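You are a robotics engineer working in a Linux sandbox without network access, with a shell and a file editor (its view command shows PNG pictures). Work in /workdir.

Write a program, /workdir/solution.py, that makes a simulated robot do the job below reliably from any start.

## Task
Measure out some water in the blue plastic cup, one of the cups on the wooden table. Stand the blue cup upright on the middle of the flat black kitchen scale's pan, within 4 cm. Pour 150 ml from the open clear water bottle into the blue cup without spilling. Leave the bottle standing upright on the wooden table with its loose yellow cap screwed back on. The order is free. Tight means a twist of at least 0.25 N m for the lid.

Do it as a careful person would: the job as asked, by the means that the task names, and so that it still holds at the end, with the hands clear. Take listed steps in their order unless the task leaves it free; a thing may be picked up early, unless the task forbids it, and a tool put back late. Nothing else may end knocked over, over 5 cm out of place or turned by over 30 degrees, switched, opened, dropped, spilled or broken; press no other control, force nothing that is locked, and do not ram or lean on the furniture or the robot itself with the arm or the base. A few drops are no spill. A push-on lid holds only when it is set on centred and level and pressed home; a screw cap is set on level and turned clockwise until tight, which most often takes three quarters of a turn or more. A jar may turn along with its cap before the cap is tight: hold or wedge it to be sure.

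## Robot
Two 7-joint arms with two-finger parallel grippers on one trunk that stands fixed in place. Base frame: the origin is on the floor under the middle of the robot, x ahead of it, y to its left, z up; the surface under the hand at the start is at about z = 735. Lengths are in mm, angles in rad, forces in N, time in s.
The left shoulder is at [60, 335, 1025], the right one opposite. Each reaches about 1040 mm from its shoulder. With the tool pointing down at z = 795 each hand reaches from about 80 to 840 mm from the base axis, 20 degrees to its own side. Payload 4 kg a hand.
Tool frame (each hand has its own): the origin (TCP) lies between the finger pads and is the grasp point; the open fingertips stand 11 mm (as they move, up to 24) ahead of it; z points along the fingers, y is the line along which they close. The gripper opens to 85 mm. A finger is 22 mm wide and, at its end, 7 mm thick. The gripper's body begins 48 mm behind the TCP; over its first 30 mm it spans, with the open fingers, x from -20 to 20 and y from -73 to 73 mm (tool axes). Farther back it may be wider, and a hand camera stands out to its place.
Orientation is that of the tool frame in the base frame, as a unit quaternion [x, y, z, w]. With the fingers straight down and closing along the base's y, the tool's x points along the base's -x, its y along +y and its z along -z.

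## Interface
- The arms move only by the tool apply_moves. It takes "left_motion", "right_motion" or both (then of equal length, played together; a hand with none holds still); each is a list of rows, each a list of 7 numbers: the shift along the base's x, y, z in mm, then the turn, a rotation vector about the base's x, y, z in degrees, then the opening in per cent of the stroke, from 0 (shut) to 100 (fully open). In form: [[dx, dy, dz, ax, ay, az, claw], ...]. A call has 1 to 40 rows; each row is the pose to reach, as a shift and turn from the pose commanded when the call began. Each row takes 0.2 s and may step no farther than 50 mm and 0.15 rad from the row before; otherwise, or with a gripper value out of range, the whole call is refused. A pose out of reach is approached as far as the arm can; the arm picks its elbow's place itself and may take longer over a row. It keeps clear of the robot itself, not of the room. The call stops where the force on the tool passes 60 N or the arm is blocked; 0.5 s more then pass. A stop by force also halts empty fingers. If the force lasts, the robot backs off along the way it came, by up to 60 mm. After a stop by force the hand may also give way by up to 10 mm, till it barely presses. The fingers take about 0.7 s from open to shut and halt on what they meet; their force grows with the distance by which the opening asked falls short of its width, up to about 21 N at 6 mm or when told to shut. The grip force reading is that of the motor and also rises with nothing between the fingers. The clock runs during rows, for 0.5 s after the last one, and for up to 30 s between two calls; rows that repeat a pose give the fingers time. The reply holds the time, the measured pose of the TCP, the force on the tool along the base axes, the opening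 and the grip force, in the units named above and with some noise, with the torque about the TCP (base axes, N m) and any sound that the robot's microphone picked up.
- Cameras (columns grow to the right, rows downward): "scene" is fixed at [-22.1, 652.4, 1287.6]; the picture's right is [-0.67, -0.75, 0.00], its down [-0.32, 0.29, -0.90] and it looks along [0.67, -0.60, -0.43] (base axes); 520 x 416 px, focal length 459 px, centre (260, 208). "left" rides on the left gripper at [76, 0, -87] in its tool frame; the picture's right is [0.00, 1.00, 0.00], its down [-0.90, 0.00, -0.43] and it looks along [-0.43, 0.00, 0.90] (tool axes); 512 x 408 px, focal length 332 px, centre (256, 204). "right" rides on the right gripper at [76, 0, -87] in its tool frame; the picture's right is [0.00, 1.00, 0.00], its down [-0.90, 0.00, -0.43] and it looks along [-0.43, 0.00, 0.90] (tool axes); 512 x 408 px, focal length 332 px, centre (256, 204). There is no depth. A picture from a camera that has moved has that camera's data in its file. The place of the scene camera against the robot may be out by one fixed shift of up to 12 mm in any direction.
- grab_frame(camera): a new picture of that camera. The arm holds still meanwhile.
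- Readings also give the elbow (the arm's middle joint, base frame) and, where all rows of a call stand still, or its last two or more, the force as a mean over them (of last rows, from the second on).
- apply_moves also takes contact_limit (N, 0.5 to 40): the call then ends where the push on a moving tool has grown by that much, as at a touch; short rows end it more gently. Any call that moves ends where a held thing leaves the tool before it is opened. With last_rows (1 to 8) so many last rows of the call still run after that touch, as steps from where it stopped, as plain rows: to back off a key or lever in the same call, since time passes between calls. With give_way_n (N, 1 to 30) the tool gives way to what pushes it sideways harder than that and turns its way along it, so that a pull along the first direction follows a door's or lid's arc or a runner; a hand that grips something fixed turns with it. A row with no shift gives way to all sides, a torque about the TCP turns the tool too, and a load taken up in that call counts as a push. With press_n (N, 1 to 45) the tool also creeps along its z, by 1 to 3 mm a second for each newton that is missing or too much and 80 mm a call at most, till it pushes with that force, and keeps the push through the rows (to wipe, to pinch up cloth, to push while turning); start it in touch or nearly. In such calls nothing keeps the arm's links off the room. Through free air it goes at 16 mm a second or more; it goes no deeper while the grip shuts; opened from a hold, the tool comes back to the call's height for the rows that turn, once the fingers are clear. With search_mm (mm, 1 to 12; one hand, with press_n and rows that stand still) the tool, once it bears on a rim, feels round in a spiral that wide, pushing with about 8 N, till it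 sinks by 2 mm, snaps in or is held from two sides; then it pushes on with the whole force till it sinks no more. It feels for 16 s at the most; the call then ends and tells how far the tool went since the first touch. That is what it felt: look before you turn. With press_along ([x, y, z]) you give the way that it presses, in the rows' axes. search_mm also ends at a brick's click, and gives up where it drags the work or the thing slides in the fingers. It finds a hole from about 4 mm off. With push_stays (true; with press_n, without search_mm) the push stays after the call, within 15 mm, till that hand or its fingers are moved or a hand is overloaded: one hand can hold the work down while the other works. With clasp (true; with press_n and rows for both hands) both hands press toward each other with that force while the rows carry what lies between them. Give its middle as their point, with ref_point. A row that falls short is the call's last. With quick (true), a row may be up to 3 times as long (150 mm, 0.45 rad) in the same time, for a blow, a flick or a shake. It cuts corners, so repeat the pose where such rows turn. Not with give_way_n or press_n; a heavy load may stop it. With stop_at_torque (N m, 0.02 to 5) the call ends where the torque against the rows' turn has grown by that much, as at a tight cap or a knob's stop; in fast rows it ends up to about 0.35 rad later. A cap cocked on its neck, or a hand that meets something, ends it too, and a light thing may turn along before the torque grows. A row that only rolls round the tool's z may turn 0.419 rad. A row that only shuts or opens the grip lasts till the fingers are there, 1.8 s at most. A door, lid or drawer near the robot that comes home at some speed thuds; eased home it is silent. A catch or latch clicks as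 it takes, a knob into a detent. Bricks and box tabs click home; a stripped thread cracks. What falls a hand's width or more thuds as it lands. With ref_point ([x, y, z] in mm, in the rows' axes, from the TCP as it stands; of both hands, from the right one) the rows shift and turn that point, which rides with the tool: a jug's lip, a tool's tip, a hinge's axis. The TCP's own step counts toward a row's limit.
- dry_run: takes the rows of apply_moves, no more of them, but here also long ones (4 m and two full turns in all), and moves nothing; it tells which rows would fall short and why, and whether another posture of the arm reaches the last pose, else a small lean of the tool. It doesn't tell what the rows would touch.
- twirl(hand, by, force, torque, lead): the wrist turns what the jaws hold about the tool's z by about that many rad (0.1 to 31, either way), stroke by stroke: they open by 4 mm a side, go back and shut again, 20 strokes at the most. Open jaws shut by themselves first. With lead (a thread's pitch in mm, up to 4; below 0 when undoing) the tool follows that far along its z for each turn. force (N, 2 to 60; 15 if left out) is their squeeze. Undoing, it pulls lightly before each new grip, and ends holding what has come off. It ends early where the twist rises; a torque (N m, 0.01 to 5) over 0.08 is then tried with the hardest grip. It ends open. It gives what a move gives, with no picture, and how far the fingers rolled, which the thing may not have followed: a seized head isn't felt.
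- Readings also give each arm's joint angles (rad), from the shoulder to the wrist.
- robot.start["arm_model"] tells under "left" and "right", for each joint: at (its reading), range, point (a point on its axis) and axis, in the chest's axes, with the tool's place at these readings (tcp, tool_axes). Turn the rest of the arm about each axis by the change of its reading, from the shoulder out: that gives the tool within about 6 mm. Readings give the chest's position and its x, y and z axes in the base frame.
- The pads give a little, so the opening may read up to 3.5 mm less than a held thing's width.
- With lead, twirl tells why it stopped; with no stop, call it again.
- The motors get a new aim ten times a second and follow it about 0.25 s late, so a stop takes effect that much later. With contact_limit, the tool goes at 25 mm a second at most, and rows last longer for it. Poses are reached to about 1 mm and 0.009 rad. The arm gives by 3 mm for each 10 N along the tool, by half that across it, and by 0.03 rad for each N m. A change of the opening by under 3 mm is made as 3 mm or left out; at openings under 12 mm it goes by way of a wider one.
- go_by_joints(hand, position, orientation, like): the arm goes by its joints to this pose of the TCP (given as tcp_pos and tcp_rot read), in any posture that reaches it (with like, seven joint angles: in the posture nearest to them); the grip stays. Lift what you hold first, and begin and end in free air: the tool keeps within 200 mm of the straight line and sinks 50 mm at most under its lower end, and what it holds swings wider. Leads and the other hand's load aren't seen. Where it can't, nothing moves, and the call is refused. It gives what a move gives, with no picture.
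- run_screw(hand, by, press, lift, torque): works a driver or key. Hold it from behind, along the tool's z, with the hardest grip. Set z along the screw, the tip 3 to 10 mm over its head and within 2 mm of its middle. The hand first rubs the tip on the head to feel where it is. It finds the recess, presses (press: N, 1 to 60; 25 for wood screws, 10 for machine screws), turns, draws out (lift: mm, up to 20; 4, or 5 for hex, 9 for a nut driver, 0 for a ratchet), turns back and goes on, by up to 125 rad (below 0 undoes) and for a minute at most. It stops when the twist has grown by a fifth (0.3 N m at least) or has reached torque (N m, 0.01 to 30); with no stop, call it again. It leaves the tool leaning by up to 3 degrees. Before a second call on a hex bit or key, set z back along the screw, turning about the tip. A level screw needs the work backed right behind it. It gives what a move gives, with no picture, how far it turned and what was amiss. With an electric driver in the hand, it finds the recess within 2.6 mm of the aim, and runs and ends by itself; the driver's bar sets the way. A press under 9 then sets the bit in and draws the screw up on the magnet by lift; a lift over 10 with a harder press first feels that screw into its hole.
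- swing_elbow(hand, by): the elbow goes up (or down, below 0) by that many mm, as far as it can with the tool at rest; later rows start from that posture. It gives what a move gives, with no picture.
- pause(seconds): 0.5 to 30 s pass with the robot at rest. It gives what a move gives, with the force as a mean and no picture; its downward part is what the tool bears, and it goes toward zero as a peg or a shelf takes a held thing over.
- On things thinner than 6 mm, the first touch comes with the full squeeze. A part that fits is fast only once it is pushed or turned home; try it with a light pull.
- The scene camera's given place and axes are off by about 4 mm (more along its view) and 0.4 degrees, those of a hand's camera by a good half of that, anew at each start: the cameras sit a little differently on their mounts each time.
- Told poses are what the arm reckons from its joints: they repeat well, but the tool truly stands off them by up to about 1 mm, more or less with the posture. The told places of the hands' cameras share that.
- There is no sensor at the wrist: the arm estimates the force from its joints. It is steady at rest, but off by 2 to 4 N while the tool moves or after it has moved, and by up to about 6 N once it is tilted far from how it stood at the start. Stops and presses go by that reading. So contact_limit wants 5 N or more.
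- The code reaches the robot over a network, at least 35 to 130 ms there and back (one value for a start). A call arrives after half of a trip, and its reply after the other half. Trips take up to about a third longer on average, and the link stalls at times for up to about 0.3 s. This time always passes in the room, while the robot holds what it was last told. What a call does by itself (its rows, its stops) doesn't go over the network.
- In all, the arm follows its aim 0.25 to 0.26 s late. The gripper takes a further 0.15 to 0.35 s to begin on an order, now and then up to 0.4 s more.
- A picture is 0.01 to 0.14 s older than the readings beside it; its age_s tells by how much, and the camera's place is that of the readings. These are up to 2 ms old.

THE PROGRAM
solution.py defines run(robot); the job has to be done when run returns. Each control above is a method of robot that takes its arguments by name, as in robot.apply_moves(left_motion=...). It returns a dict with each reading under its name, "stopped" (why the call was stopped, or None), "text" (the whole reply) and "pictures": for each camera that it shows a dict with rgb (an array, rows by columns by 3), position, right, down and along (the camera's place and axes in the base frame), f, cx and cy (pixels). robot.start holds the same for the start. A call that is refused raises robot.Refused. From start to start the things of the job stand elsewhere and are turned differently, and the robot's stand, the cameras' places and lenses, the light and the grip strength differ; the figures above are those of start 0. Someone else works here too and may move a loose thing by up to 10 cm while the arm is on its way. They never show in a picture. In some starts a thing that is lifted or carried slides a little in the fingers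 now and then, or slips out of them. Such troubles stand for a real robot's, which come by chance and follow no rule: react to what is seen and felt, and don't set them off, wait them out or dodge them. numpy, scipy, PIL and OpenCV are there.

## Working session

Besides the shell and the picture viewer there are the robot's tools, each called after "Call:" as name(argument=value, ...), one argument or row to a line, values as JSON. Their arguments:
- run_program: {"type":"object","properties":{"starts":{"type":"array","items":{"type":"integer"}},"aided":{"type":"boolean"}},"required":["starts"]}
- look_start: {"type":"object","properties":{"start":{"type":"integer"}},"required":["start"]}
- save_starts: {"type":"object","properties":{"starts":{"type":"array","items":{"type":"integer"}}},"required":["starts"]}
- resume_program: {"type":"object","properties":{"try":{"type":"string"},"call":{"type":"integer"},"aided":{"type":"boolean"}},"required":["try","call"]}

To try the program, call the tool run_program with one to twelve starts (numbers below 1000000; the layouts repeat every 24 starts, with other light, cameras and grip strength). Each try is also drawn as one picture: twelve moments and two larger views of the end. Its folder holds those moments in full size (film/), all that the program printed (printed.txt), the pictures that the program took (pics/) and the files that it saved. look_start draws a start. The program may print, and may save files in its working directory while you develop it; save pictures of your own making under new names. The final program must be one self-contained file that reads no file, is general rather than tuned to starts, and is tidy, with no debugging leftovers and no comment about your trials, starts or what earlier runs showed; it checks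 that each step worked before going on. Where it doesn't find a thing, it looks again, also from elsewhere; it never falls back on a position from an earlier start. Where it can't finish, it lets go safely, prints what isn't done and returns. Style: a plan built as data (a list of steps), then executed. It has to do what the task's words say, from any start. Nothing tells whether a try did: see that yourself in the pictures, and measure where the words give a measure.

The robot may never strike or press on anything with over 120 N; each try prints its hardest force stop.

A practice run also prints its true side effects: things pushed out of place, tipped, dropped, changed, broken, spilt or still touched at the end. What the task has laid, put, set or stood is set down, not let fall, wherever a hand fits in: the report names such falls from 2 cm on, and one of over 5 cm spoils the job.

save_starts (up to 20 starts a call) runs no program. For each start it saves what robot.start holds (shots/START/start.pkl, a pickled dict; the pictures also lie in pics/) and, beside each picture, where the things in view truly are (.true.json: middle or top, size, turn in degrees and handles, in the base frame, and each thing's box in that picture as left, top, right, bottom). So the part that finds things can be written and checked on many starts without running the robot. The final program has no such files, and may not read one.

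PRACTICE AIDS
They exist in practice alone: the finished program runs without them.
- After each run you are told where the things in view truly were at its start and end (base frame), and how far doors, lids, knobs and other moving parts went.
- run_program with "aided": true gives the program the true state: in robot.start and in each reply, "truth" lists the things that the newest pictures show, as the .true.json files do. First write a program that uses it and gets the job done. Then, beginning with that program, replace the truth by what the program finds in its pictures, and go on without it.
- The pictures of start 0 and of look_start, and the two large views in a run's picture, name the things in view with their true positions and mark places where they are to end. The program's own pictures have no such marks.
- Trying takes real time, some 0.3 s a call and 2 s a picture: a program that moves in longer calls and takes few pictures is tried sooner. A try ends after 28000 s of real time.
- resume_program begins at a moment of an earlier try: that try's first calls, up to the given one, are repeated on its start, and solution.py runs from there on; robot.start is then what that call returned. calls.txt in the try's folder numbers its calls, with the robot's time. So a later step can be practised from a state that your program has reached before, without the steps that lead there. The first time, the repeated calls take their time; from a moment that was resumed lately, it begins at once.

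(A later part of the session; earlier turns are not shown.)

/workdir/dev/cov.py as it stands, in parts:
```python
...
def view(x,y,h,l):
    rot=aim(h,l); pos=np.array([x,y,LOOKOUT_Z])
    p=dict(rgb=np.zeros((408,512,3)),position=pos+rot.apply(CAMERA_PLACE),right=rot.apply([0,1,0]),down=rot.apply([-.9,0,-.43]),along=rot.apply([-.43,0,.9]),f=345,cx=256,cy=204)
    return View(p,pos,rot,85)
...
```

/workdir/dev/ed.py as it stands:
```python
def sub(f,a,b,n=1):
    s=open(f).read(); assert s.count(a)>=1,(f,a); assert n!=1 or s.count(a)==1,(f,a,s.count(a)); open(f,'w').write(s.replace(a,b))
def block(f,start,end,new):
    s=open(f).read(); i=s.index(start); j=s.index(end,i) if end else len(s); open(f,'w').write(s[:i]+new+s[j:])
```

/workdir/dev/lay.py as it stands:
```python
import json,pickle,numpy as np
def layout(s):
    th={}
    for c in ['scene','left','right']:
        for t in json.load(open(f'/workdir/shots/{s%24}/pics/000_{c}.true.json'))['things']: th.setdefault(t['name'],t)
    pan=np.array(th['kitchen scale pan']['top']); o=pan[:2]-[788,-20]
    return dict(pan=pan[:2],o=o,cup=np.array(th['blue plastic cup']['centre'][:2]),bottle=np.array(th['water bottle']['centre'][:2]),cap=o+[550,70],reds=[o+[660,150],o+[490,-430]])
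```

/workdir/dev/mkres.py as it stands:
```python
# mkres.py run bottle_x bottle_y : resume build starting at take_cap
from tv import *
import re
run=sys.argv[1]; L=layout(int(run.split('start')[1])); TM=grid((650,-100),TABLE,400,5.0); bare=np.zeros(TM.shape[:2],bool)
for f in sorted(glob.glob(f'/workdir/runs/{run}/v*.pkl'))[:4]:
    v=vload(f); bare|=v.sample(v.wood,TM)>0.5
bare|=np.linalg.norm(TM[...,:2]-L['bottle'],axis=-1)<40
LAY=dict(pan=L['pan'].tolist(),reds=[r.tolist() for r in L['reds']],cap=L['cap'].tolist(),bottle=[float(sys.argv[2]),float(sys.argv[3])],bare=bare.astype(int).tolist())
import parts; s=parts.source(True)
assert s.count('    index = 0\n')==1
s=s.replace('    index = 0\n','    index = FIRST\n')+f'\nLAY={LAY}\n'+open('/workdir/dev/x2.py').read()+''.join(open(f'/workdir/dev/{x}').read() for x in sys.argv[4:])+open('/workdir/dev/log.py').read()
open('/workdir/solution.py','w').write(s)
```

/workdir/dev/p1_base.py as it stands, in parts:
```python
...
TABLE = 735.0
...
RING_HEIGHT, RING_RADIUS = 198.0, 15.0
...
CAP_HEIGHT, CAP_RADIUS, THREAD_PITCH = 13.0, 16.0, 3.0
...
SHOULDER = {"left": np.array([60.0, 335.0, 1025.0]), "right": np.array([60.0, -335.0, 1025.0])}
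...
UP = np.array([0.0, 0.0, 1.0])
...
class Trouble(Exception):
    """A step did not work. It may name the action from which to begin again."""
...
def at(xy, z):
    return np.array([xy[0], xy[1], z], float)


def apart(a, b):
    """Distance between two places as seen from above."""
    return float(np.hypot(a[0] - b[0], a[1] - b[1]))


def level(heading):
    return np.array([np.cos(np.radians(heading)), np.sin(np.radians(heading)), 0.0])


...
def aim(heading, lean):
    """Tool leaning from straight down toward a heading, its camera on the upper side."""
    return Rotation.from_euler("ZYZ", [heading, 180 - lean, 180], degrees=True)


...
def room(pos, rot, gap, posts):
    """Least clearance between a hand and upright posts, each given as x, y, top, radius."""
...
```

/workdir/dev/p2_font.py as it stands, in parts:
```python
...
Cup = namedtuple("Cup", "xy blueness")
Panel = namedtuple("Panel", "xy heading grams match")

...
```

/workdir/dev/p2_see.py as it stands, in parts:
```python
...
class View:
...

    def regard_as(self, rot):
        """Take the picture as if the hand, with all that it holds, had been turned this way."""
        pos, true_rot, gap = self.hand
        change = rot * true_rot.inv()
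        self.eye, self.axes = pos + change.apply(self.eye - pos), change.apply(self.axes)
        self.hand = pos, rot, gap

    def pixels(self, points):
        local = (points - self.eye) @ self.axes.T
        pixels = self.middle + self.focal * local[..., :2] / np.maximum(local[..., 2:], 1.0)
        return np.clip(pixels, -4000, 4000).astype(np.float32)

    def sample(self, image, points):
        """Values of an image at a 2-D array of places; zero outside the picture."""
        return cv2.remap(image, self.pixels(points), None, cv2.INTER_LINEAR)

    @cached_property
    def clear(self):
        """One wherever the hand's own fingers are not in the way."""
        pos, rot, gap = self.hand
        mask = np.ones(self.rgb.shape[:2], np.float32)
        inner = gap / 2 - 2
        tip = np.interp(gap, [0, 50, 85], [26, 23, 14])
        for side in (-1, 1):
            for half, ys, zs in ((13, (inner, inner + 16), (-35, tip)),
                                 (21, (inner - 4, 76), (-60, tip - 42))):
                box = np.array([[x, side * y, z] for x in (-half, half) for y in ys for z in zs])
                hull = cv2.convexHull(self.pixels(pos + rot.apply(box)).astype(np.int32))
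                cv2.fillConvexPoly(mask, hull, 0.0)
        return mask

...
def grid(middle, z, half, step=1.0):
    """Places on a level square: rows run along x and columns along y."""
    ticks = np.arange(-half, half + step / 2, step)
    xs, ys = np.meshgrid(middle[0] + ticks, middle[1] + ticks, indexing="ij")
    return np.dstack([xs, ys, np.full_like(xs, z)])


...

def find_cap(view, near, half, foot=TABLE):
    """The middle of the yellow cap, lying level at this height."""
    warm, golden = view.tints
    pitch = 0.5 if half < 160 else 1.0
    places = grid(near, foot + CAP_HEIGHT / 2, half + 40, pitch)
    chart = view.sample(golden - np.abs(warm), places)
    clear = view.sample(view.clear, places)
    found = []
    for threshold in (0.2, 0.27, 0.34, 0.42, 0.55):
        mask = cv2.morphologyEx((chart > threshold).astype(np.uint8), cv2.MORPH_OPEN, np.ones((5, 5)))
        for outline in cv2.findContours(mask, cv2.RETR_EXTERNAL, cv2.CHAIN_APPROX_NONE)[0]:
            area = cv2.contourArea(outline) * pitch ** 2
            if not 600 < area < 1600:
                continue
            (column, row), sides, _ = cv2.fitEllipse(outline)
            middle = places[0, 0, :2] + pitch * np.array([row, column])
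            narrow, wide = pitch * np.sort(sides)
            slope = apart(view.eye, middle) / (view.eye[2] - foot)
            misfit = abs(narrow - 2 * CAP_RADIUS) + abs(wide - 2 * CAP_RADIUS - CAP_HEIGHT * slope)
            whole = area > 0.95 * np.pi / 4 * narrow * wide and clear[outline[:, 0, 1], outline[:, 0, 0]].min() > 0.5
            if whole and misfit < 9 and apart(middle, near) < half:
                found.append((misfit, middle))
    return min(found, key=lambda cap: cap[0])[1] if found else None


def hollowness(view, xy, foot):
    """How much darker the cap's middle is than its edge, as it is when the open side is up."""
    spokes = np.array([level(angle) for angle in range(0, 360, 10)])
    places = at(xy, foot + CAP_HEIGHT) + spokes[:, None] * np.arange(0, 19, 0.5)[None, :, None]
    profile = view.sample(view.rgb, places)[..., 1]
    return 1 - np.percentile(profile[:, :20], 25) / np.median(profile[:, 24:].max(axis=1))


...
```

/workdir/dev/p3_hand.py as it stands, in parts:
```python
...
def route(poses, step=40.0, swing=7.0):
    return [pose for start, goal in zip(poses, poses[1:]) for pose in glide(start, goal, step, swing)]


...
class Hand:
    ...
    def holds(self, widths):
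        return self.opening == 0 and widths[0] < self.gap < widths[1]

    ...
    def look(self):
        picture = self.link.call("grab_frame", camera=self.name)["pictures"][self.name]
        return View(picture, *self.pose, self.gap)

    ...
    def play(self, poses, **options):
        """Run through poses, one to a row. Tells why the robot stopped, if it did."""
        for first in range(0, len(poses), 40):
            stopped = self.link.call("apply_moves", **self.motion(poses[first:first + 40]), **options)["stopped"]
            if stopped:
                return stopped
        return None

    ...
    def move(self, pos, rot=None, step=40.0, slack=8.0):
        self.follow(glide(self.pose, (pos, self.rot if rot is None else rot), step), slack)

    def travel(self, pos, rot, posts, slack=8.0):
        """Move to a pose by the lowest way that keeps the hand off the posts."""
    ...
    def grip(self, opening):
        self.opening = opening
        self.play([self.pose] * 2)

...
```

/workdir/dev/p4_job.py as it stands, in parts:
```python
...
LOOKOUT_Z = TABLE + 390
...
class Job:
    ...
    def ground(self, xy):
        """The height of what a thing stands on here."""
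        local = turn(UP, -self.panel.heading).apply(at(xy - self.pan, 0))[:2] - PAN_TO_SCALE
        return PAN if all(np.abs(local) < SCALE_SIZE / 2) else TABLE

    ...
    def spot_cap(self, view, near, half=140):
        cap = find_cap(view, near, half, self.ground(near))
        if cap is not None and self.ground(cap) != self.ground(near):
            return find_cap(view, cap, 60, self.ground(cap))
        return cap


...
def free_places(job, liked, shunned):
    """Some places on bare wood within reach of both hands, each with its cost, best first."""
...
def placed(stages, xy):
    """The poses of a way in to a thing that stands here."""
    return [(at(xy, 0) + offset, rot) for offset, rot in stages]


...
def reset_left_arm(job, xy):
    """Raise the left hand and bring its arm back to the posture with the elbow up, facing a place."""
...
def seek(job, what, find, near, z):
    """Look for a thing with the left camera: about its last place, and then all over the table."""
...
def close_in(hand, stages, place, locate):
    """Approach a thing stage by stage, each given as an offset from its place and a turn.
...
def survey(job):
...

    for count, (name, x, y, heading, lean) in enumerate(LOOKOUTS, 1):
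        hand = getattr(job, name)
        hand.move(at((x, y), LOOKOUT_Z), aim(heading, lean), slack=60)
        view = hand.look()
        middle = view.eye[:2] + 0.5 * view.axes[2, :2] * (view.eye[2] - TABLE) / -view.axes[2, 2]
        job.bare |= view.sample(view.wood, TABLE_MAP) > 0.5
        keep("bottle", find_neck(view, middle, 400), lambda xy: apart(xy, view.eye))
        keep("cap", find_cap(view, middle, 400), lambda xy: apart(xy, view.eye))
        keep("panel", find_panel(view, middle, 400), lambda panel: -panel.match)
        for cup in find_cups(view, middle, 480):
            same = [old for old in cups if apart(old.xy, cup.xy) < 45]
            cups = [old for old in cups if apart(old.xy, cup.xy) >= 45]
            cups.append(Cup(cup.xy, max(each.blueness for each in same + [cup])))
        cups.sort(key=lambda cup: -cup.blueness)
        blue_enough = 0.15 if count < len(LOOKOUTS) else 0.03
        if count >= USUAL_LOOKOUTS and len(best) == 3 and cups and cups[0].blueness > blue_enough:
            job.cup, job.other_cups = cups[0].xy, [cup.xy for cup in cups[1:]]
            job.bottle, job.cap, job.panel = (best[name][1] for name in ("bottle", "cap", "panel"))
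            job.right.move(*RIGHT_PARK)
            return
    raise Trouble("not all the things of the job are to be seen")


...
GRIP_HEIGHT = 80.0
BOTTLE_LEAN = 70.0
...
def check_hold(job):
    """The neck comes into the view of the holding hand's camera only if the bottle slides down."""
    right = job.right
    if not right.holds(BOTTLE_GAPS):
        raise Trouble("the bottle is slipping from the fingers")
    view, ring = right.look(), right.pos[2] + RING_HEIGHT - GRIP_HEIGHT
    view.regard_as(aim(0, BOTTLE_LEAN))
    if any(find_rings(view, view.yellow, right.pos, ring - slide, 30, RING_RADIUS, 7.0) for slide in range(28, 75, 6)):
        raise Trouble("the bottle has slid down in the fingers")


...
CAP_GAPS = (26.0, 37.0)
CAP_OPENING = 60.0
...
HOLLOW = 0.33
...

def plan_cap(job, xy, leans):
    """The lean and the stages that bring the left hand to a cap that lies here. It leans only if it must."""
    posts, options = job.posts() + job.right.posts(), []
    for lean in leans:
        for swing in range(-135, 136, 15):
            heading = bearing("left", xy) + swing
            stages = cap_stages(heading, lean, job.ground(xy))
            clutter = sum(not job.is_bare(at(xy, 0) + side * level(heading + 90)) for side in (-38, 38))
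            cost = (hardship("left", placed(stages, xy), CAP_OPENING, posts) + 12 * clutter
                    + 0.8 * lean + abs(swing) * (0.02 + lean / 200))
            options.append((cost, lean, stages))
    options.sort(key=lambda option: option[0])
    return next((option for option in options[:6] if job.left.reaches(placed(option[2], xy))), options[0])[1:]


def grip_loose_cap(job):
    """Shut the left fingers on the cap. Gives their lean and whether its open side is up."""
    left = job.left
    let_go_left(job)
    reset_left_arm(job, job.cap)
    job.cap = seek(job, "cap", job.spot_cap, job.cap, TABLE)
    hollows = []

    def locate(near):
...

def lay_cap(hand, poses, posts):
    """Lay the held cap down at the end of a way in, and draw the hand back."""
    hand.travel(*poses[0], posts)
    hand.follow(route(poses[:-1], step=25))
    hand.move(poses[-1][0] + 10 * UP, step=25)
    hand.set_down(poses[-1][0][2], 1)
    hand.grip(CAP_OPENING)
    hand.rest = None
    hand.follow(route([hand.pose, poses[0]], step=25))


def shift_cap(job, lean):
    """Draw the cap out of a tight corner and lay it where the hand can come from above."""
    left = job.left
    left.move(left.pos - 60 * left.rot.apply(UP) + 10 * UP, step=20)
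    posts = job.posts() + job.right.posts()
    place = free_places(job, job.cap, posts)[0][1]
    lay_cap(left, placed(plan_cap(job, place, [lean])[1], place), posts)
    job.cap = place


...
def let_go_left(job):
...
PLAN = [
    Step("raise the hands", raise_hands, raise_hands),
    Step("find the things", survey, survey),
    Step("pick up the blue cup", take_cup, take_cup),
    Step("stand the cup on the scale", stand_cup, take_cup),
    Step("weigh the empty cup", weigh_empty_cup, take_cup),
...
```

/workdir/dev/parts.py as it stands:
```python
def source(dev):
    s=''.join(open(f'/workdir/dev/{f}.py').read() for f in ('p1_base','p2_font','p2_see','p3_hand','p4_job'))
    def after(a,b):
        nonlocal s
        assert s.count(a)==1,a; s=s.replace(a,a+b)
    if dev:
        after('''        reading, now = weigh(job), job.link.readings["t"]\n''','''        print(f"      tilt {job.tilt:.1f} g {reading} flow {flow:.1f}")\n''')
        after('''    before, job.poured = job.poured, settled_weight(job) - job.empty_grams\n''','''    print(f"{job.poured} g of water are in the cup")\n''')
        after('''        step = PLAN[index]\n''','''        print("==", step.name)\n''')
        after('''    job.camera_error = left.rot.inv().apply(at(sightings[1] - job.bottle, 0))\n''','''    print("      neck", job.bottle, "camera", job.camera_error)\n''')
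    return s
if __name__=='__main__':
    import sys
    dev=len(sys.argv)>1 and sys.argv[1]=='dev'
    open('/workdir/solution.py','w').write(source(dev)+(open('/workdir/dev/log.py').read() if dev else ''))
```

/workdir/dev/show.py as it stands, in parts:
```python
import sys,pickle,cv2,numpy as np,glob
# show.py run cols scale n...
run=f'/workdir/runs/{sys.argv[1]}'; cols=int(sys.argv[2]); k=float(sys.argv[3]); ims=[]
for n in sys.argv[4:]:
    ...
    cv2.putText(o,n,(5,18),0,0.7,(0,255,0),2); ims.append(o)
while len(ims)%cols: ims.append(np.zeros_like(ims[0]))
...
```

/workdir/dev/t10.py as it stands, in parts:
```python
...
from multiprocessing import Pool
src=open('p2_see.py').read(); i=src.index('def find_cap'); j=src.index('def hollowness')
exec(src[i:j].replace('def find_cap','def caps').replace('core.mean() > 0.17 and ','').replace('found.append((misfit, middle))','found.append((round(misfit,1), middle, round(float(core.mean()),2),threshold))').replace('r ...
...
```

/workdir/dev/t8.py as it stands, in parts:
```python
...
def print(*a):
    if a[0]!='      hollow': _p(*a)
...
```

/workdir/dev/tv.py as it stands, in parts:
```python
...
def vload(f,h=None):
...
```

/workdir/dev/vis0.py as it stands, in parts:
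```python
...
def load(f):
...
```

```bash
cd /workdir/dev; cat > t13.py <<'E'
from tv import *
def score(view):
    pos,rot,_=view.hand
    warm,golden=view.tints
    img=golden-np.abs(warm)
    arc=np.array([(RING_RADIUS+1)*level(a) for a in range(110,251,10)])
    mids=np.mgrid[-14:41:3,-12:13:2,20:76:1.5].reshape(3,-1).T*[1,1,-1]+(RING_HEIGHT-80)*UP
    out=[]
    frame=rot*aim(0,70).inv()
    P=lambda dz: view.sample(img,pos+frame.apply((mids[:,None]+arc+dz*UP).reshape(-1,3)).reshape(len(mids),-1,3))
    on=P(-1); c=on-np.maximum(P(7),P(-10))
    a=np.percentile(c,20,axis=1); b=np.percentile(on,20,axis=1)
    return round(float(a.max()),2),round(float(b.max()),2),mids[a.argmax()]
neg=[]
for run in sys.argv[1:]:
    for f in sorted(glob.glob(f'/workdir/runs/{run}/v*.pkl')):
        p=pickle.load(open(f,'rb')); l=p['last']
        if np.linalg.norm(np.array(l['right_tcp_pos'])-p['position'])>120 or not 50<l['right_finger_gap']<70: continue
        v=vload(f); b=v.truth.get('water bottle')
        t=time.time(); s=score(v); t=time.time()-t
        if not b: continue
        slide=26.5-(v.hand[1]*aim(0,70).inv()).inv().apply(np.array(b['centre'])-v.hand[0])[2]
        if slide>15: print(f[-22:-4],round(slide),b.get('tilt'),s,round(t,2))
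        else: neg.append((s[0],s[1],f[-22:-4]))
print(len(neg),sorted(neg)[::-1][:6]); print(sorted(neg,key=lambda n:-n[1])[:6])
E
python3 t13.py 026_start72 027_start72 027_start66 028_start72 029_start{1,3,9,20,23,45}
```

```text
s/026_start72/v001 61 1 (0.68, 0.87, array([13., -2., 44.])) 0.13
s/026_start72/v003 60 3 (0.67, 0.78, array([13., -4., 44.])) 0.06
s/026_start72/v005 59 7 (0.65, 0.8, array([ 16. , -12. ,  42.5])) 0.06
s/026_start72/v007 57 7 (0.72, 0.82, array([ 13. , -12. ,  45.5])) 0.07
s/026_start72/v009 58 8 (0.6, 0.8, array([ 10., -12.,  50.])) 0.07
s/026_start72/v012 58 8 (0.72, 0.8, array([ 10., -12.,  50.])) 0.06
s/026_start72/v014 58 8 (0.57, 0.79, array([ 13., -12.,  44.])) 0.07
s/026_start72/v016 58 13 (0.68, 0.92, array([ 31., -10.,  47.])) 0.06
s/026_start72/v018 58 24 (0.66, 0.77, array([ 40. , -10. ,  48.5])) 0.06
s/026_start72/v021 58 33 (0.06, 0.26, array([40. , -8. , 51.5])) 0.06
s/026_start72/v023 58 39 (0.03, 0.2, array([28. , 10. , 60.5])) 0.06
s/026_start72/v025 58 37 (0.06, 0.23, array([-5. , 10. , 75.5])) 0.06
s/026_start72/v027 59 31 (0.3, 0.42, array([ 37., -10.,  50.])) 0.06
s/028_start72/v002 61 1 (0.66, 0.86, array([13., -2., 44.])) 0.07
ns/029_start1/v036 19 0 (0.0, 0.08, array([-14., -12.,  98.])) 0.06
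ns/029_start1/v040 30 0 (0.8, 0.84, array([37., -2., 80.])) 0.06
ns/029_start1/v044 41 0 (0.83, 0.89, array([37.,  2., 62.])) 0.06
ns/029_start1/v048 50 0 (0.86, 0.91, array([40.,  0., 44.])) 0.06
ns/029_start1/v052 60 0 (0.78, 0.83, array([19.,  0., 44.])) 0.06
ns/029_start3/v036 20 0 (0.02, 0.12, array([-8. ,  6. , 78.5])) 0.05
ns/029_start3/v040 31 0 (0.9, 0.92, array([34. ,  0. , 81.5])) 0.06
ns/029_start3/v044 41 0 (0.8, 0.98, array([40. , -4. , 60.5])) 0.09
ns/029_start3/v048 50 0 (0.78, 0.97, array([40., -2., 44.])) 0.06
ns/029_start3/v052 60 0 (0.74, 0.9, array([25. ,  0. , 42.5])) 0.06
ns/029_start9/v038 19 0 (0.01, 0.11, array([ -8. , -12. ,  78.5])) 0.06
ns/029_start9/v042 29 0 (0.01, 0.12, array([-14. ,  -8. ,  81.5])) 0.07
ns/029_start9/v046 39 0 (0.83, 0.93, array([40.,  4., 68.])) 0.06
ns/029_start9/v050 49 0 (0.83, 0.95, array([40. ,  2. , 48.5])) 0.06
ns/029_start9/v054 59 0 (0.77, 0.91, array([16.,  4., 53.])) 0.06
s/029_start20/v042 21 0 (0.0, 0.12, array([40. ,  6. , 51.5])) 0.06
s/029_start20/v046 31 0 (0.86, 0.93, array([25. , -2. , 81.5])) 0.05
s/029_start20/v050 41 0 (0.76, 0.91, array([13.,  0., 74.])) 0.06
s/029_start20/v054 50 0 (0.82, 0.94, array([37. ,  0. , 42.5])) 0.06
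s/029_start20/v058 60 0 (0.61, 0.82, array([16.,  0., 47.])) 0.06
s/029_start23/v036 20 0 (0.0, 0.13, array([ 10. , -12. ,  48.5])) 0.07
s/029_start23/v040 32 0 (0.85, 0.92, array([25., -2., 83.])) 0.06
s/029_start23/v044 41 0 (0.83, 0.94, array([31., -2., 65.])) 0.06
s/029_start23/v048 51 0 (0.8, 0.97, array([37. ,  0. , 42.5])) 0.07
s/029_start23/v052 60 0 (0.78, 0.9, array([19. ,  0. , 42.5])) 0.05
s/029_start45/v042 19 0 (0.0, 0.08, array([-11.,  10.,  98.])) 0.06
s/029_start45/v046 30 0 (0.83, 0.85, array([37. ,  2. , 75.5])) 0.06
s/029_start45/v050 41 0 (0.8, 0.89, array([13. ,  0. , 72.5])) 0.06
s/029_start45/v054 51 0 (0.79, 0.91, array([31.,  0., 44.])) 0.07
s/029_start45/v058 60 0 (0.7, 0.87, array([16.,  0., 44.])) 0.06
113 [(0.07, 0.14, 's/028_start72/v073'), (0.07, 0.14, 's/028_start72/v027'), (0.07, 0.13, 's/028_start72/v205'), (0.07, 0.13, 's/028_start72/v123'), (0.07, 0.13, 's/028_start72/v098'), (0.07, 0.12, 's/028_start72/v175')]
[(0.04, 0.15, 's/027_start72/v187'), (0.04, 0.15, 's/027_start72/v189'), (0.03, 0.14, 's/027_start72/v185'), (0.04, 0.14, 's/027_start66/v187'), (0.07, 0.14, 's/028_start72/v027'), (0.01, 0.14, 's/028_start72/v031')]
```

```bash
cd /workdir/dev; python3 - <<'E'
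from ed import *
block('p2_see.py','    def regard_as','    def pixels','')
sub('p2_see.py','''    @cached_property
    def wood(self):''','''    @cached_property
    def yellow_tint(self):
        warm, golden = self.tints
        return golden - np.abs(warm)

    @cached_property
    def wood(self):''')
sub('p2_see.py','''    warm, golden = view.tints
    pitch = 0.5 if half < 160 else 1.0''','''    pitch = 0.5 if half < 160 else 1.0''')
sub('p2_see.py','view.sample(golden - np.abs(warm), places)','view.sample(view.yellow_tint, places)')
sub('p2_see.py','''def find_cap(view''','''def shows_collar(view, middles, frame):
    """Whether the near side of the neck's ring is seen from close by, round one of these places."""
    arc = np.array([(RING_RADIUS + 1) * level(angle) for angle in range(110, 251, 10)])
    points = (middles[:, None] + arc).reshape(-1, 3)
    below, on, above = (view.sample(view.yellow_tint, (view.hand[0] + frame.apply(points + up * UP))[None]
                                    .reshape(len(middles), -1, 3)) for up in (-10, -1, 7))
    return np.percentile(on - np.maximum(below, above), 20, axis=1).max() > 0.35


def find_cap(view''')
block('p2_see.py','def shows_collar','def find_cap(view','''def shows_collar(view, middles, frame):
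    """Whether the near side of the neck's ring shows round one of these places, given from the TCP in a frame."""
    arcs = middles[:, None] + [(RING_RADIUS + 1) * level(angle) for angle in range(110, 251, 10)]
    below, on, above = (view.sample(view.yellow_tint, view.hand[0] + (arcs + up * UP) @ frame.as_matrix().T)
                        for up in (-10, -1, 7))
    return np.percentile(on - np.maximum(below, above), 20, axis=1).max() > 0.35


''')
block('p4_job.py','''    view, ring = right.look()''','''        raise Trouble("the bottle has slid''','''    sunk = np.mgrid[-14:23:3, -12:13:2, -76:-20:1.5].reshape(3, -1).T + (RING_HEIGHT - GRIP_HEIGHT) * UP
    if shows_collar(right.look(), sunk, right.rot * aim(0, BOTTLE_LEAN).inv()):
''')
E
cat > t14.py <<'E'
from tv import *
sunk = np.mgrid[-14:23:3, -12:13:2, -76:-20:1.5].reshape(3, -1).T + (RING_HEIGHT - 80) * UP
res={}
for run in sys.argv[1:]:
    for f in sorted(glob.glob(f'/workdir/runs/{run}/v*.pkl')):
        p=pickle.load(open(f,'rb')); l=p['last']
        if np.linalg.norm(np.array(l['right_tcp_pos'])-p['position'])>120 or not 50<l['right_finger_gap']<70: continue
        v=vload(f); b=v.truth.get('water bottle')
        if not b: continue
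        fr=v.hand[1]*aim(0,70).inv()
        slide=26.5-fr.inv().apply(np.array(b['centre'])-v.hand[0])[2]
        res.setdefault((int(round(slide/10)*10),bool(shows_collar(v,sunk,fr))),[]).append(f[-20:-4])
for k in sorted(res): print(k,len(res[k]),res[k][:4])
E
python3 t14.py 026_start72 027_start72 027_start66 028_start72 029_start{1,3,9,20,23,45}
```

```text
(0, False) 108 ['027_start72/v060', '027_start72/v062', '027_start72/v064', '027_start72/v066']
(10, False) 5 ['027_start72/v195', '027_start72/v199', '027_start66/v197', '027_start66/v199']
(20, False) 6 ['/029_start1/v036', '/029_start3/v036', '/029_start9/v038', '029_start20/v042']
(30, False) 1 ['/029_start9/v042']
(30, True) 5 ['/029_start1/v040', '/029_start3/v040', '029_start20/v046', '029_start23/v040']
(40, True) 6 ['/029_start1/v044', '/029_start3/v044', '/029_start9/v046', '029_start20/v050']
(50, True) 6 ['/029_start1/v048', '/029_start3/v048', '/029_start9/v050', '029_start20/v054']
(60, False) 5 ['026_start72/v018', '026_start72/v021', '026_start72/v023', '026_start72/v025']
(60, True) 15 ['026_start72/v001', '026_start72/v003', '026_start72/v005', '026_start72/v007']
```

```bash
cd /workdir/dev; python3 show.py 025_start74 4 0.62 184 188 193 195; python3 - <<'E'
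import pickle
p=pickle.load(open('/workdir/runs/025_start74/v188.pkl','rb'))
print([t for t in p['truth'] if t['name'] in('lid','drive cabinet')])
E
du -sh ../runs; ls ../runs/*/v*.pkl | wc -l; nproc
```

```text
[{'name': 'lid', 'centre': [620.0, 370.0, 751.0], 'size': [32.0, 32.0, 13.0], 'yaw': -175.0, 'tilt': 90, 'foot_top_z': [734.0, 768.0]}, {'name': 'drive cabinet', 'centre': [707.0, 563.0, 905.0], 'size': [215.0, 388.0, 340.0], 'yaw': -73.0, 'tilt': 0, 'foot_top_z': [735.0, 1075.0]}]
5.1G	../runs
5028
2
```

View /workdir/dev/g.png

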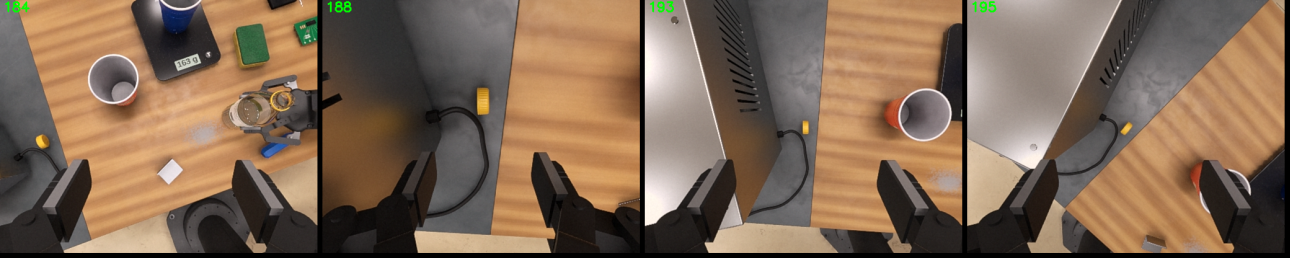

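```bash
cd /workdir/dev; cat > t15.py <<'E'
from tv import *
import random
def find_cap2(view, near, half, foot=TABLE, dbg=None):
    pitch = 0.5 if half < 160 else 1.0
    places = grid(near, foot + CAP_HEIGHT / 2, half + 40, pitch)
    chart = view.sample(view.yellow_tint, places)
    clear = view.sample(view.clear, places)
    found = []
    ways=np.array([level(a)[:2] for a in range(0,180,10)])
    along=np.abs(ways@ways.T).clip(0,1)
    height=view.eye[2]-foot
    for threshold in (0.2, 0.27, 0.34, 0.42, 0.55):
        mask = cv2.morphologyEx((chart > threshold).astype(np.uint8), cv2.MORPH_OPEN, np.ones((5, 5)))
        for outline in cv2.findContours(mask, cv2.RETR_EXTERNAL, cv2.CHAIN_APPROX_NONE)[0]:
            area = cv2.contourArea(outline)
            if not 300 < area * pitch ** 2 < 1600: continue
            columns,rows=outline[:,0].T
            spans=places[rows,columns,:2]@ways.T
            middle=(spans.max(0)+spans.min(0))@ways/len(ways)
            if area<0.9*cv2.contourArea(cv2.convexHull(outline)) or clear[rows,columns].min()<0.5 or apart(middle,near)>half: continue
            drift=ways@(middle-view.eye[:2])/(height-CAP_HEIGHT/2)
            widths=np.ptp(spans,axis=0)
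            lv=widths-(2*CAP_RADIUS+CAP_HEIGHT*np.abs(drift))
            z=(height-CAP_RADIUS)/(height-CAP_HEIGHT/2)
            ed=widths*z-(2*CAP_RADIUS*np.sqrt(1-along**2+drift**2)+CAP_HEIGHT*along)
            sc=lambda d: 2*d.std(axis=-1)+0.5*np.abs(d.mean(axis=-1))
            k=sc(ed).argmin()
            found.append((round(float(sc(lv)),1),round(float(sc(ed)[k]),1),middle,k*10,threshold,round(lv.mean(),1)))
    return found
if __name__=='__main__':
  fs=sorted(glob.glob('/workdir/runs/0[12]*/v*.pkl')); random.seed(1); random.shuffle(fs)
  rows=[]; fp=[]; n=0
  for f in [f'/workdir/runs/025_start74/v{k}.pkl' for k in (178,180,182,184,188,193,195,197,203)]+fs[:1500]:
    v=vload(f); lid=v.truth.get('lid')
    if v.hand[1].apply(UP)[2]>-0.5 : continue
    if '025_start74' in f and int(f[-7:-4])>172: lid=dict(centre=[620,370,751],tilt=90)
    if lid and lid['centre'][2]>760: lid=None
    middle = v.eye[:2] + 0.5 * v.axes[2, :2] * (v.eye[2] - TABLE) / -v.axes[2, 2]
    n+=1
    wide=v.eye[2]>1100 and n%2
    near,half=(middle,400) if wide or not lid else (np.array(lid['centre'][:2])+[5,-3],140)
    if not lid and n%3: continue
    old=find_cap(v,near,half); new=find_cap2(v,near,half)
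    hit=[c for c in new if lid and apart(c[2],lid['centre'])<15]
    fp+=[(min(c[:2]),c,f[-20:-4]) for c in new if not (lid and apart(c[2],lid['centre'])<15)]
    if lid: rows.append((f[-20:-4],lid.get('tilt'),None if old is None else round(apart(old,lid['centre']),1),min(hit,key=lambda c:min(c[:2])) if hit else None,lid['centre'],old,round(v.eye[2]-735),round(apart(v.eye,lid['centre'])/(v.eye[2]-735),2),min([c[0] for c in hit] or [99])))
  pickle.dump((rows,fp),open('/tmp/t15.pkl','wb'))
E
time python3 t15.py; cat > t16.py <<'E'
import pickle,numpy as np
np.set_printoptions(precision=1,suppress=True)
rows,fp=pickle.load(open('/tmp/t15.pkl','rb'))
print(len(rows))
for r in rows:
    if r[1]==90: print('EDGE',r)
L=[r for r in rows if r[1]!=90]
both=[r for r in L if r[2] is not None and r[2]<15]
print('old found',len(both),'new has blob',sum(r[3] is not None for r in L),'old but no blob',[r[0] for r in both if r[3] is None])
b=[r for r in both if r[3]]
print('level score pct',np.percentile([r[8] for r in b],[50,90,97,100]),'edge-level',np.percentile([r[3][1]-r[8] for r in b],[0,2,10,50]))
print('new vs old xy',np.percentile([np.linalg.norm(r[3][2]-r[5]) for r in b],[50,90,100]))
for r in sorted([r for r in L if r[3]],key=lambda r:r[3][1]-r[8])[:12]: print(r[0],r[2],r[3],r[6:])
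print('FP'); 
for x in sorted(fp,key=lambda x:x[0])[:14]: print(x)
E
python3 t16.py
```

```text
521
EDGE ('025_start74/v178', 90, 3.9, (5.7, 1.6, array([618.3, 373.7]), np.int64(90), 0.2, np.float64(-1.7)), [620, 370, 751], array([618.4, 373.6]), 493, np.float64(0.69), 5.7)
EDGE ('025_start74/v180', 90, 4.0, (8.1, 2.0, array([621.2, 373.8]), np.int64(90), 0.2, np.float64(-2.6)), [620, 370, 751], array([621.3, 373.7]), 498, np.float64(0.58), 8.1)
EDGE ('025_start74/v182', 90, 6.3, (5.7, 2.0, array([617.7, 375.9]), np.int64(90), 0.2, np.float64(-2.1)), [620, 370, 751], array([617.7, 375.9]), 497, np.float64(0.7), 5.7)
EDGE ('025_start74/v184', 90, 3.5, (9.3, 2.4, array([620.7, 373.5]), np.int64(90), 0.2, np.float64(-3.3)), [620, 370, 751], array([620.7, 373.5]), 503, np.float64(0.55), 9.3)
EDGE ('025_start74/v188', 90, None, (12.7, 3.6, array([614.4, 369.2]), np.int64(90), 0.2, np.float64(-5.3)), [620, 370, 751], None, 247, np.float64(0.31), 12.7)
EDGE ('025_start74/v193', 90, None, (12.6, 4.7, array([617.7, 367.6]), np.int64(90), 0.2, np.float64(-5.4)), [620, 370, 751], None, 498, np.float64(0.1), 12.6)
EDGE ('025_start74/v195', 90, None, (13.2, 4.2, array([619.6, 368. ]), np.int64(90), 0.2, np.float64(-5.5)), [620, 370, 751], None, 498, np.float64(0.1), 13.2)
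EDGE ('025_start74/v197', 90, None, (13.0, 4.3, array([615.9, 368.8]), np.int64(90), 0.2, np.float64(-5.0)), [620, 370, 751], None, 497, np.float64(0.09), 13.0)
EDGE ('025_start74/v203', 90, None, (12.5, 3.5, array([614.7, 368.8]), np.int64(90), 0.2, np.float64(-5.2)), [620, 370, 751], None, 248, np.float64(0.31), 12.5)
EDGE ('025_start74/v203', 90, None, (12.5, 3.5, array([614.7, 368.8]), np.int64(90), 0.2, np.float64(-5.2)), [620, 370, 751], None, 248, np.float64(0.31), 12.5)
EDGE ('025_start74/v193', 90, None, (12.8, 4.4, array([617.6, 367.6]), np.int64(90), 0.2, np.float64(-5.7)), [620, 370, 751], None, 498, np.float64(0.1), 12.8)
EDGE ('025_start74/v240', 90, None, (13.1, 4.2, array([619.8, 368.1]), np.int64(90), 0.2, np.float64(-5.3)), [620, 370, 751], None, 497, np.float64(0.1), 13.1)
EDGE ('025_start74/v229', 90, 2.3, (9.0, 2.3, array([620.4, 372.2]), np.int64(100), 0.2, np.float64(-3.3)), [620, 370, 751], array([620.4, 372.2]), 503, np.float64(0.55), 9.0)
EDGE ('025_start74/v214', 90, 2.4, (9.2, 2.6, array([620.8, 372.3]), np.int64(90), 0.2, np.float64(-3.6)), [620, 370, 751], array([620.7, 372.3]), 504, np.float64(0.55), 9.2)
EDGE ('025_start74/v227', 90, None, (12.7, 4.0, array([615.9, 368.8]), np.int64(90), 0.2, np.float64(-4.8)), [620, 370, 751], None, 497, np.float64(0.1), 12.7)
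EDGE ('025_start74/v212', 90, None, (12.8, 4.0, array([616., 369.]), np.int64(90), 0.2, np.float64(-4.8)), [620, 370, 751], None, 498, np.float64(0.09), 12.8)
EDGE ('025_start74/v218', 90, None, (12.8, 3.6, array([614.7, 368.6]), np.int64(90), 0.2, np.float64(-5.3)), [620, 370, 751], None, 247, np.float64(0.31), 12.8)
EDGE ('025_start74/v244', 90, 2.4, (9.1, 2.2, array([620.7, 372.4]), np.int64(90), 0.2, np.float64(-3.1)), [620, 370, 751], array([620.7, 372.3]), 504, np.float64(0.55), 9.1)
EDGE ('025_start74/v197', 90, None, (13.0, 4.3, array([615.9, 368.8]), np.int64(90), 0.2, np.float64(-5.0)), [620, 370, 751], None, 497, np.float64(0.09), 13.0)
old found 370 new has blob 380 old but no blob []
level score pct [1.3 1.9 2.2 6.8] edge-level [-0.7  1.9  4.1  9.6]
new vs old xy [0.  0.2 0.8]
026_start72/v028 None (15.7, 5.9, array([607.8,  72.9]), np.int64(160), 0.34, np.float64(-8.8)) (505, np.float64(0.31), 15.7)
011_start20/v029 None (14.2, 4.9, array([510. , 119.4]), np.int64(0), 0.42, np.float64(-7.2)) (504, np.float64(0.22), 14.2)
011_start20/v049 None (13.4, 4.8, array([509.7, 119.5]), np.int64(0), 0.42, np.float64(-7.5)) (504, np.float64(0.22), 13.4)
024_start65/v033 None (11.6, 3.8, array([503.5,  19.5]), np.int64(0), 0.34, np.float64(-5.7)) (505, np.float64(0.31), 11.6)
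011_start20/v069 None (12.3, 4.9, array([509.1, 119.6]), np.int64(0), 0.42, np.float64(-6.3)) (505, np.float64(0.22), 12.3)
024_start71/v011 None (10.5, 4.4, array([502.6,  17.6]), np.int64(0), 0.42, np.float64(-5.7)) (505, np.float64(0.31), 10.5)
018_start53/v011 None (9.6, 4.8, array([504.4,  23. ]), np.int64(0), 0.42, np.float64(-5.4)) (505, np.float64(0.31), 9.6)
012_start47/v011 None (10.1, 5.0, array([503.7,  21. ]), np.int64(0), 0.42, np.float64(-6.2)) (506, np.float64(0.31), 9.7)
025_start77/v011 None (7.2, 5.7, array([505.1,  19.2]), np.int64(0), 0.42, np.float64(-4.0)) (506, np.float64(0.31), 7.2)
024_start67/v011 7.5 (6.8, 6.1, array([504.9,  15.1]), np.int64(0), 0.42, np.float64(-3.9)) (506, np.float64(0.31), 6.8)
019_start27/v007 4.1 (1.9, 2.6, array([549.9,  74. ]), np.int64(90), 0.34, np.float64(-0.4)) (504, np.float64(0.77), 1.9)
011_start20/v041 2.3 (1.8, 3.0, array([502. , 118.8]), np.int64(80), 0.34, np.float64(-0.4)) (504, np.float64(0.75), 1.8)
FP
(11.1, (20.6, 11.1, array([ 393.8, -232. ]), np.int64(10), 0.2, np.float64(-9.6)), '019_start58/v005')
(11.5, (22.2, 11.5, array([ 624.2, -131.8]), np.int64(170), 0.27, np.float64(-6.4)), '024_start69/v005')
(26.3, (33.2, 26.3, array([ 690.2, -106.5]), np.int64(80), 0.27, np.float64(4.1)), '024_start69/v005')
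(27.2, (32.9, 27.2, array([ 677.2, -174.3]), np.int64(170), 0.42, np.float64(4.1)), '/011_start0/v047')
(28.5, (35.5, 28.5, array([ 690.7, -106.7]), np.int64(80), 0.2, np.float64(6.5)), '024_start69/v005')
(30.0, (38.0, 30.0, array([ 628.6, -173.9]), np.int64(170), 0.42, np.float64(6.4)), '019_start62/v153')
(30.6, (38.4, 30.6, array([ 576.3, -223.8]), np.int64(170), 0.34, np.float64(8.2)), '011_start23/v159')
(30.6, (38.6, 30.6, array([ 628.6, -174. ]), np.int64(170), 0.34, np.float64(8.0)), '019_start62/v153')
(30.8, (32.7, 30.8, array([378.4,  80.2]), np.int64(0), 0.2, np.float64(-3.8)), '016_start38/v053')
(31.0, (37.7, 31.0, array([ 674.1, -171.4]), np.int64(170), 0.34, np.float64(8.4)), '/011_start0/v153')
(31.6, (39.5, 31.6, array([ 576.1, -223.6]), np.int64(170), 0.2, np.float64(10.4)), '011_start23/v159')
(31.8, (39.7, 31.8, array([ 576.2, -223.8]), np.int64(170), 0.27, np.float64(9.5)), '011_start23/v159')
(31.8, (39.8, 31.8, array([ 628.8, -173.8]), np.int64(170), 0.27, np.float64(9.8)), '019_start62/v153')
(31.9, (39.6, 31.9, array([ 578.2, -219.2]), np.int64(170), 0.27, np.float64(9.5)), '025_start81/v164')
real	2m33.555s
user	2m1.740s
sys	0m21.774s
```

```bash
cd /workdir/dev; python3 - <<'E'
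from ed import *
sub('p2_font.py','Panel = namedtuple','Cap = namedtuple("Cap", "xy axis")  # the axis has a heading only if the cap stands on its edge\nPanel = namedtuple')
block('p2_see.py','def find_cap(view','def hollowness','''def match_cap(view, outline, foot):
    """Compare an outline's widths with those of the cap as it lies flat and as it stands on its edge."""
    headings = range(0, 180, 10)
    ways = np.array([level(heading)[:2] for heading in headings])
    spans = outline @ ways.T
    middle = (spans.max(axis=0) + spans.min(axis=0)) @ ways / len(ways)
    drift = ways @ (middle - view.eye[:2]) / (view.eye[2] - foot - CAP_HEIGHT / 2)
    along = np.minimum(np.abs(ways @ ways.T), 1)
    flat = 2 * CAP_RADIUS + CAP_HEIGHT * np.abs(drift)
    on_edge = 2 * CAP_RADIUS * np.sqrt(1 - along ** 2 + drift ** 2) + CAP_HEIGHT * along
    misses = np.ptp(spans, axis=0) - np.vstack([flat, on_edge])
    misfits = 2 * misses.std(axis=1) + 0.5 * np.abs(misses.mean(axis=1))
    misfits[1:] += 2.5  # a flat cap is the likelier
    return misfits.min(), Cap(middle, [None, *headings][misfits.argmin()])


def find_cap(view, near, half, foot=TABLE):
    """The yellow cap, resting at this height."""
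    pitch = 0.5 if half < 160 else 1.0
    places = grid(near, foot + CAP_HEIGHT / 2, half + 40, pitch)
    chart = view.sample(view.yellow_tint, places)
    clear = view.sample(view.clear, places)
    found = []
    for threshold in (0.2, 0.27, 0.34, 0.42, 0.55):
        mask = cv2.morphologyEx((chart > threshold).astype(np.uint8), cv2.MORPH_OPEN, np.ones((5, 5)))
        for outline in cv2.findContours(mask, cv2.RETR_EXTERNAL, cv2.CHAIN_APPROX_NONE)[0]:
            area, (columns, rows) = cv2.contourArea(outline), outline[:, 0].T
            if (300 < area * pitch ** 2 < 1600 and clear[rows, columns].min() > 0.5
                    and area > 0.9 * cv2.contourArea(cv2.convexHull(outline))):
                found.append(match_cap(view, places[rows, columns, :2], foot))
    found = [(misfit, cap) for misfit, cap in found if misfit < 8 and apart(cap.xy, near) < half]
    return min(found, key=lambda match: match[0])[1] if found else None


''')
sub('p4_job.py','''        if cap is not None and self.ground(cap) != self.ground(near):
            return find_cap(view, cap, 60, self.ground(cap))''','''        if cap is not None and self.ground(cap.xy) != self.ground(near):
            return find_cap(view, cap.xy, 60, self.ground(cap.xy))''')
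sub('p4_job.py','''find_cap(view, middle, 400), lambda xy: apart(xy, view.eye))''','''find_cap(view, middle, 400), lambda cap: apart(cap.xy, view.eye))''')
sub('p4_job.py','''            job.bottle, job.cap, job.panel = (best[name][1] for name in ("bottle", "cap", "panel"))''','''            job.bottle, job.cap, job.panel = best["bottle"][1], best["cap"][1].xy, best["panel"][1]''')
sub('p4_job.py','''def plan_cap(job, xy, leans):
    """The lean and the stages that bring the left hand to a cap that lies here. It leans only if it must."""
    posts, options = job.posts() + job.right.posts(), []
''','''def cap_posts(job):
    """What the left hand keeps off near the cap. The unknown room beside the robot counts as a wall."""
    wall = max(SHOULDER["left"][1], job.cap[1] + 30)
    return job.posts() + job.right.posts() + [(x, wall + 150, LOOKOUT_Z - 30, 150) for x in range(400, 1001, 75)]


def plan_cap(job, xy, leans):
    """The lean and the stages that bring the left hand to a cap that lies here. It leans only if it must."""
    posts, options = cap_posts(job), []
''')
block('p4_job.py','def grip_loose_cap','def lay_cap','''def tip_cap_over(job, cap):
    """Push a cap that stands on its edge over with the tips of the shut fingers."""
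    left = job.left
    pos, rot = left.pose
    fingers = rot.apply(UP)
    push = np.copysign(1, level(cap.axis) @ fingers) * level(cap.axis)
    touch = at(cap.xy, job.ground(cap.xy) + 21 + 11 * np.hypot(*fingers[:2])) - 24 * fingers
    left.grip(0)
    left.move(touch - 32 * push + 25 * UP, step=25)
    left.play(route([left.pose, (touch - 32 * push, rot), (touch + 5 * push, rot)], step=8), contact_limit=8)
    left.move(pos, step=25)


def grip_loose_cap(job):
    """Shut the left fingers on the cap. Gives their lean and whether its open side is up."""
    left = job.left
    let_go_left(job)
    reset_left_arm(job, job.cap)
    job.cap = seek(job, "cap", job.spot_cap, job.cap, TABLE).xy
    hollows = []

    def locate(near):
        view = left.look()
        cap = job.spot_cap(view, near)
        if cap is None or cap.axis is not None:
            return None
        hollows.append(hollowness(view, cap.xy, job.ground(cap.xy)))
        return cap.xy

    for _ in range(4):
        lean, stages = plan_cap(job, job.cap, (0, 35, 55))
        if min(room(*pose, CAP_OPENING, job.right.posts()) for pose in placed(stages, job.cap)) < 0:
            raise Trouble("the hand that holds the bottle is in the way", take_bottle)
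        left.opening = CAP_OPENING
        left.travel(*placed(stages, job.cap)[0], cap_posts(job))
        cap = job.spot_cap(left.look(), job.cap, 25)
        if cap is not None and cap.axis is not None:
            tip_cap_over(job, cap)
            raise Trouble("it stood on its edge and had to be tipped over first")
        job.cap, arrived = close_in(left, stages, job.cap, locate)
        if arrived:
            break
    else:
        raise Trouble("the cap does not stay in one place")
    left.grip(0)
    left.rest = left.pose
    if not left.holds(CAP_GAPS):
        raise Trouble("the fingers do not hold the cap")
    return lean, np.median(hollows[-3:]) > HOLLOW


''')
sub('p4_job.py','''    posts = job.posts() + job.right.posts()
    place = free_places(job, job.cap, posts)[0][1]
    lay_cap(left, placed(plan_cap(job, place, [lean])[1], place), posts)''','''    place = free_places(job, job.cap, job.posts() + job.right.posts())[0][1]
    lay_cap(left, placed(plan_cap(job, place, [lean])[1], place), cap_posts(job))''')
E
grep -n "== " ../runs/025_start74/log.txt | head -14 | tail -5; sed -n 170,174p ../runs/025_start74/calls.txt
cat > x8.py <<'E'
FIRST=[s.action for s in PLAN].index(take_cap)
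_Job2=Job
def Job(robot):
    job=_Job2(robot); job.camera_error=np.zeros(3); return job
E
python3 mkres.py 025_start74 520 -82 x8.py
```

```text
197:== pick up the cap
215:== pick up the cap
233:== pick up the cap
250:== pick up the cap
267:== pick up the cap
170 200.5 s grab_frame
171 202.2 s apply_moves
172 205.5 s apply_moves
173 207.1 s apply_moves
174 208.3 s apply_moves
```

Call:
resume_program(
  try="025_start74",
  call=175,
  aided=true,
)

```text
start 74: the program ran to its end; ended at 515 s after 162 calls; force stops 0; side effects: none; picture: runs/030_start74/film.png
truly, at the start (base frame, mm): blue plastic cup middle [765.0, 285.0, 795.0], turned -127.0 degrees; kitchen scale pan top [788.0, -20.0, 753.0], turned -90.0 degrees; water bottle middle [550.0, 154.0, 841.0], turned 29.0 degrees; wooden table extension top [714.0, -160.0, 735.0], turned -90.0 degrees; round file middle [434.0, -214.0, 747.0], turned -78.0 degrees; emergency stop button middle [575.0, 588.0, 1090.0], slid to 0.0 (shut 0.0, open 8.0); lid middle [550.0, 70.0, 741.0], turned -90.0 degrees; sponge middle [670.0, -180.0, 751.0]; kitchen scale tare button middle [684.0, -75.0, 754.0], slid to -0.0 (shut 0.0, open 2.0); angle bracket middle [450.0, 110.0, 750.0], turned -65.0 degrees; cup marked SCREWS middle [490.0, -430.0, 795.0], turned -90.0 degrees
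truly, at the end (base frame, mm): blue plastic cup middle [790.0, -29.0, 813.0], turned -161.0 degrees; water bottle middle [603.0, 29.0, 841.0], turned 40.0 degrees; wooden table extension top [714.0, -160.0, 735.0], turned -90.0 degrees; lid middle [603.0, 29.0, 945.0], turned -23.0 degrees; cup marked SCREWS middle [490.0, -430.0, 795.0], turned -90.0 degrees; cup marked SPARE middle [669.0, 153.0, 795.0], turned -93.0 degrees; kitchen scale tare button middle [684.0, -75.0, 754.0], slid to -0.0 (shut 0.0, open 2.0); kitchen scale middle [770.0, -20.0, 744.0], turned -90.0 degrees; circuit board middle [660.0, -350.0, 741.0], turned -90.0 degrees; round file middle [434.0, -214.0, 747.0], turned -78.0 degrees; sponge middle [670.0, -180.0, 751.0]; angle bracket middle [451.0, 103.0, 750.0], turned -69.0 degrees
truly, parts that move: emergency stop button slides from 0 (shut) to 8 (open) mm: 0 at the start, 0 to 0 on the way, 0 at the end; kitchen scale tare button slides from 0 (shut) to 2 (open) mm: -0 at the start, -0 to -0 on the way, -0 at the end; enable button slides from 0 (shut) to 4 (open) mm: -0 at the start, -0 to -0 on the way, -0 at the end; cabinet mains switch turns from -10 (shut) to 10 (open) degrees: 10 at the start, 10 to 10 on the way, 10 at the end
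Could not pick up the cap: it stood on its edge and had to be tipped over first
Could not pick up the cap: it lay in a tight corner and had to be shifted first
Could not pick up the cap: it lay upside down and had to be turned over first
The cap is on the bottle and the cup holds 150 g of water.
```

```bash
cd /workdir/dev; cat > t17.py <<'E'
import sys,glob,pickle,numpy as np
for run in sys.argv[1:]:
    seen={}
    for f in sorted(glob.glob(f'/workdir/runs/{run}/v*.pkl')):
        p=pickle.load(open(f,'rb'))
        for t in p.get('truth') or []:
            if t['name'] in ('blue plastic cup','water bottle','lid') or 'centre' not in t: continue
            c=np.array(t['centre'])
            if t['name'] in seen and np.abs(c-seen[t['name']][0]).max()>2: print(run,t['name'],seen[t['name']],'->',c,f[-7:-4])
            seen[t['name']]=(c,f[-7:-4])
E
python3 t17.py 025_start74 030_start74; grep -n "F \[" ../runs/030_start74/log.txt | awk -F'F \\[' '{split($2,a,/[],]/); if (a[1]^2+a[2]^2+a[3]^2>49) print substr($0,1,150)}'; python3 t17.py $(cd ../runs; ls -d 019_* 024_* 025_* 027_*) 
```

```text
025_start74 cup marked SPARE (array([660., 150., 795.]), '170') -> [669. 153. 795.] 178
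030_start74 angle bracket (array([450., 110., 750.]), '034') -> [451. 103. 750.] 048
17:16 apply L 12 {'contact_limit': 8} t 240.6 [614.4, 363.7, 779.9] gap 0.0 F [1.4, -3.9, 6.0] q [ 0.8  1.1  0.7  1.7  0.8  0.6 -2.3] e [ 325   56 120
75:70 apply R 2  t 344.1 [419.7, -87.7, 1181.8] gap 31.2 F [0.7, 0.0, 8.0] q [-1.   1.  -1.6  2.  -0.8  0.7  0.4] e [ 235 -644 1244]  
025_start72 sponge (array([ 720., -180.,  751.]), '070') -> [ 733. -202.  751.] 076
025_start74 cup marked SPARE (array([660., 150., 795.]), '170') -> [669. 153. 795.] 178
```

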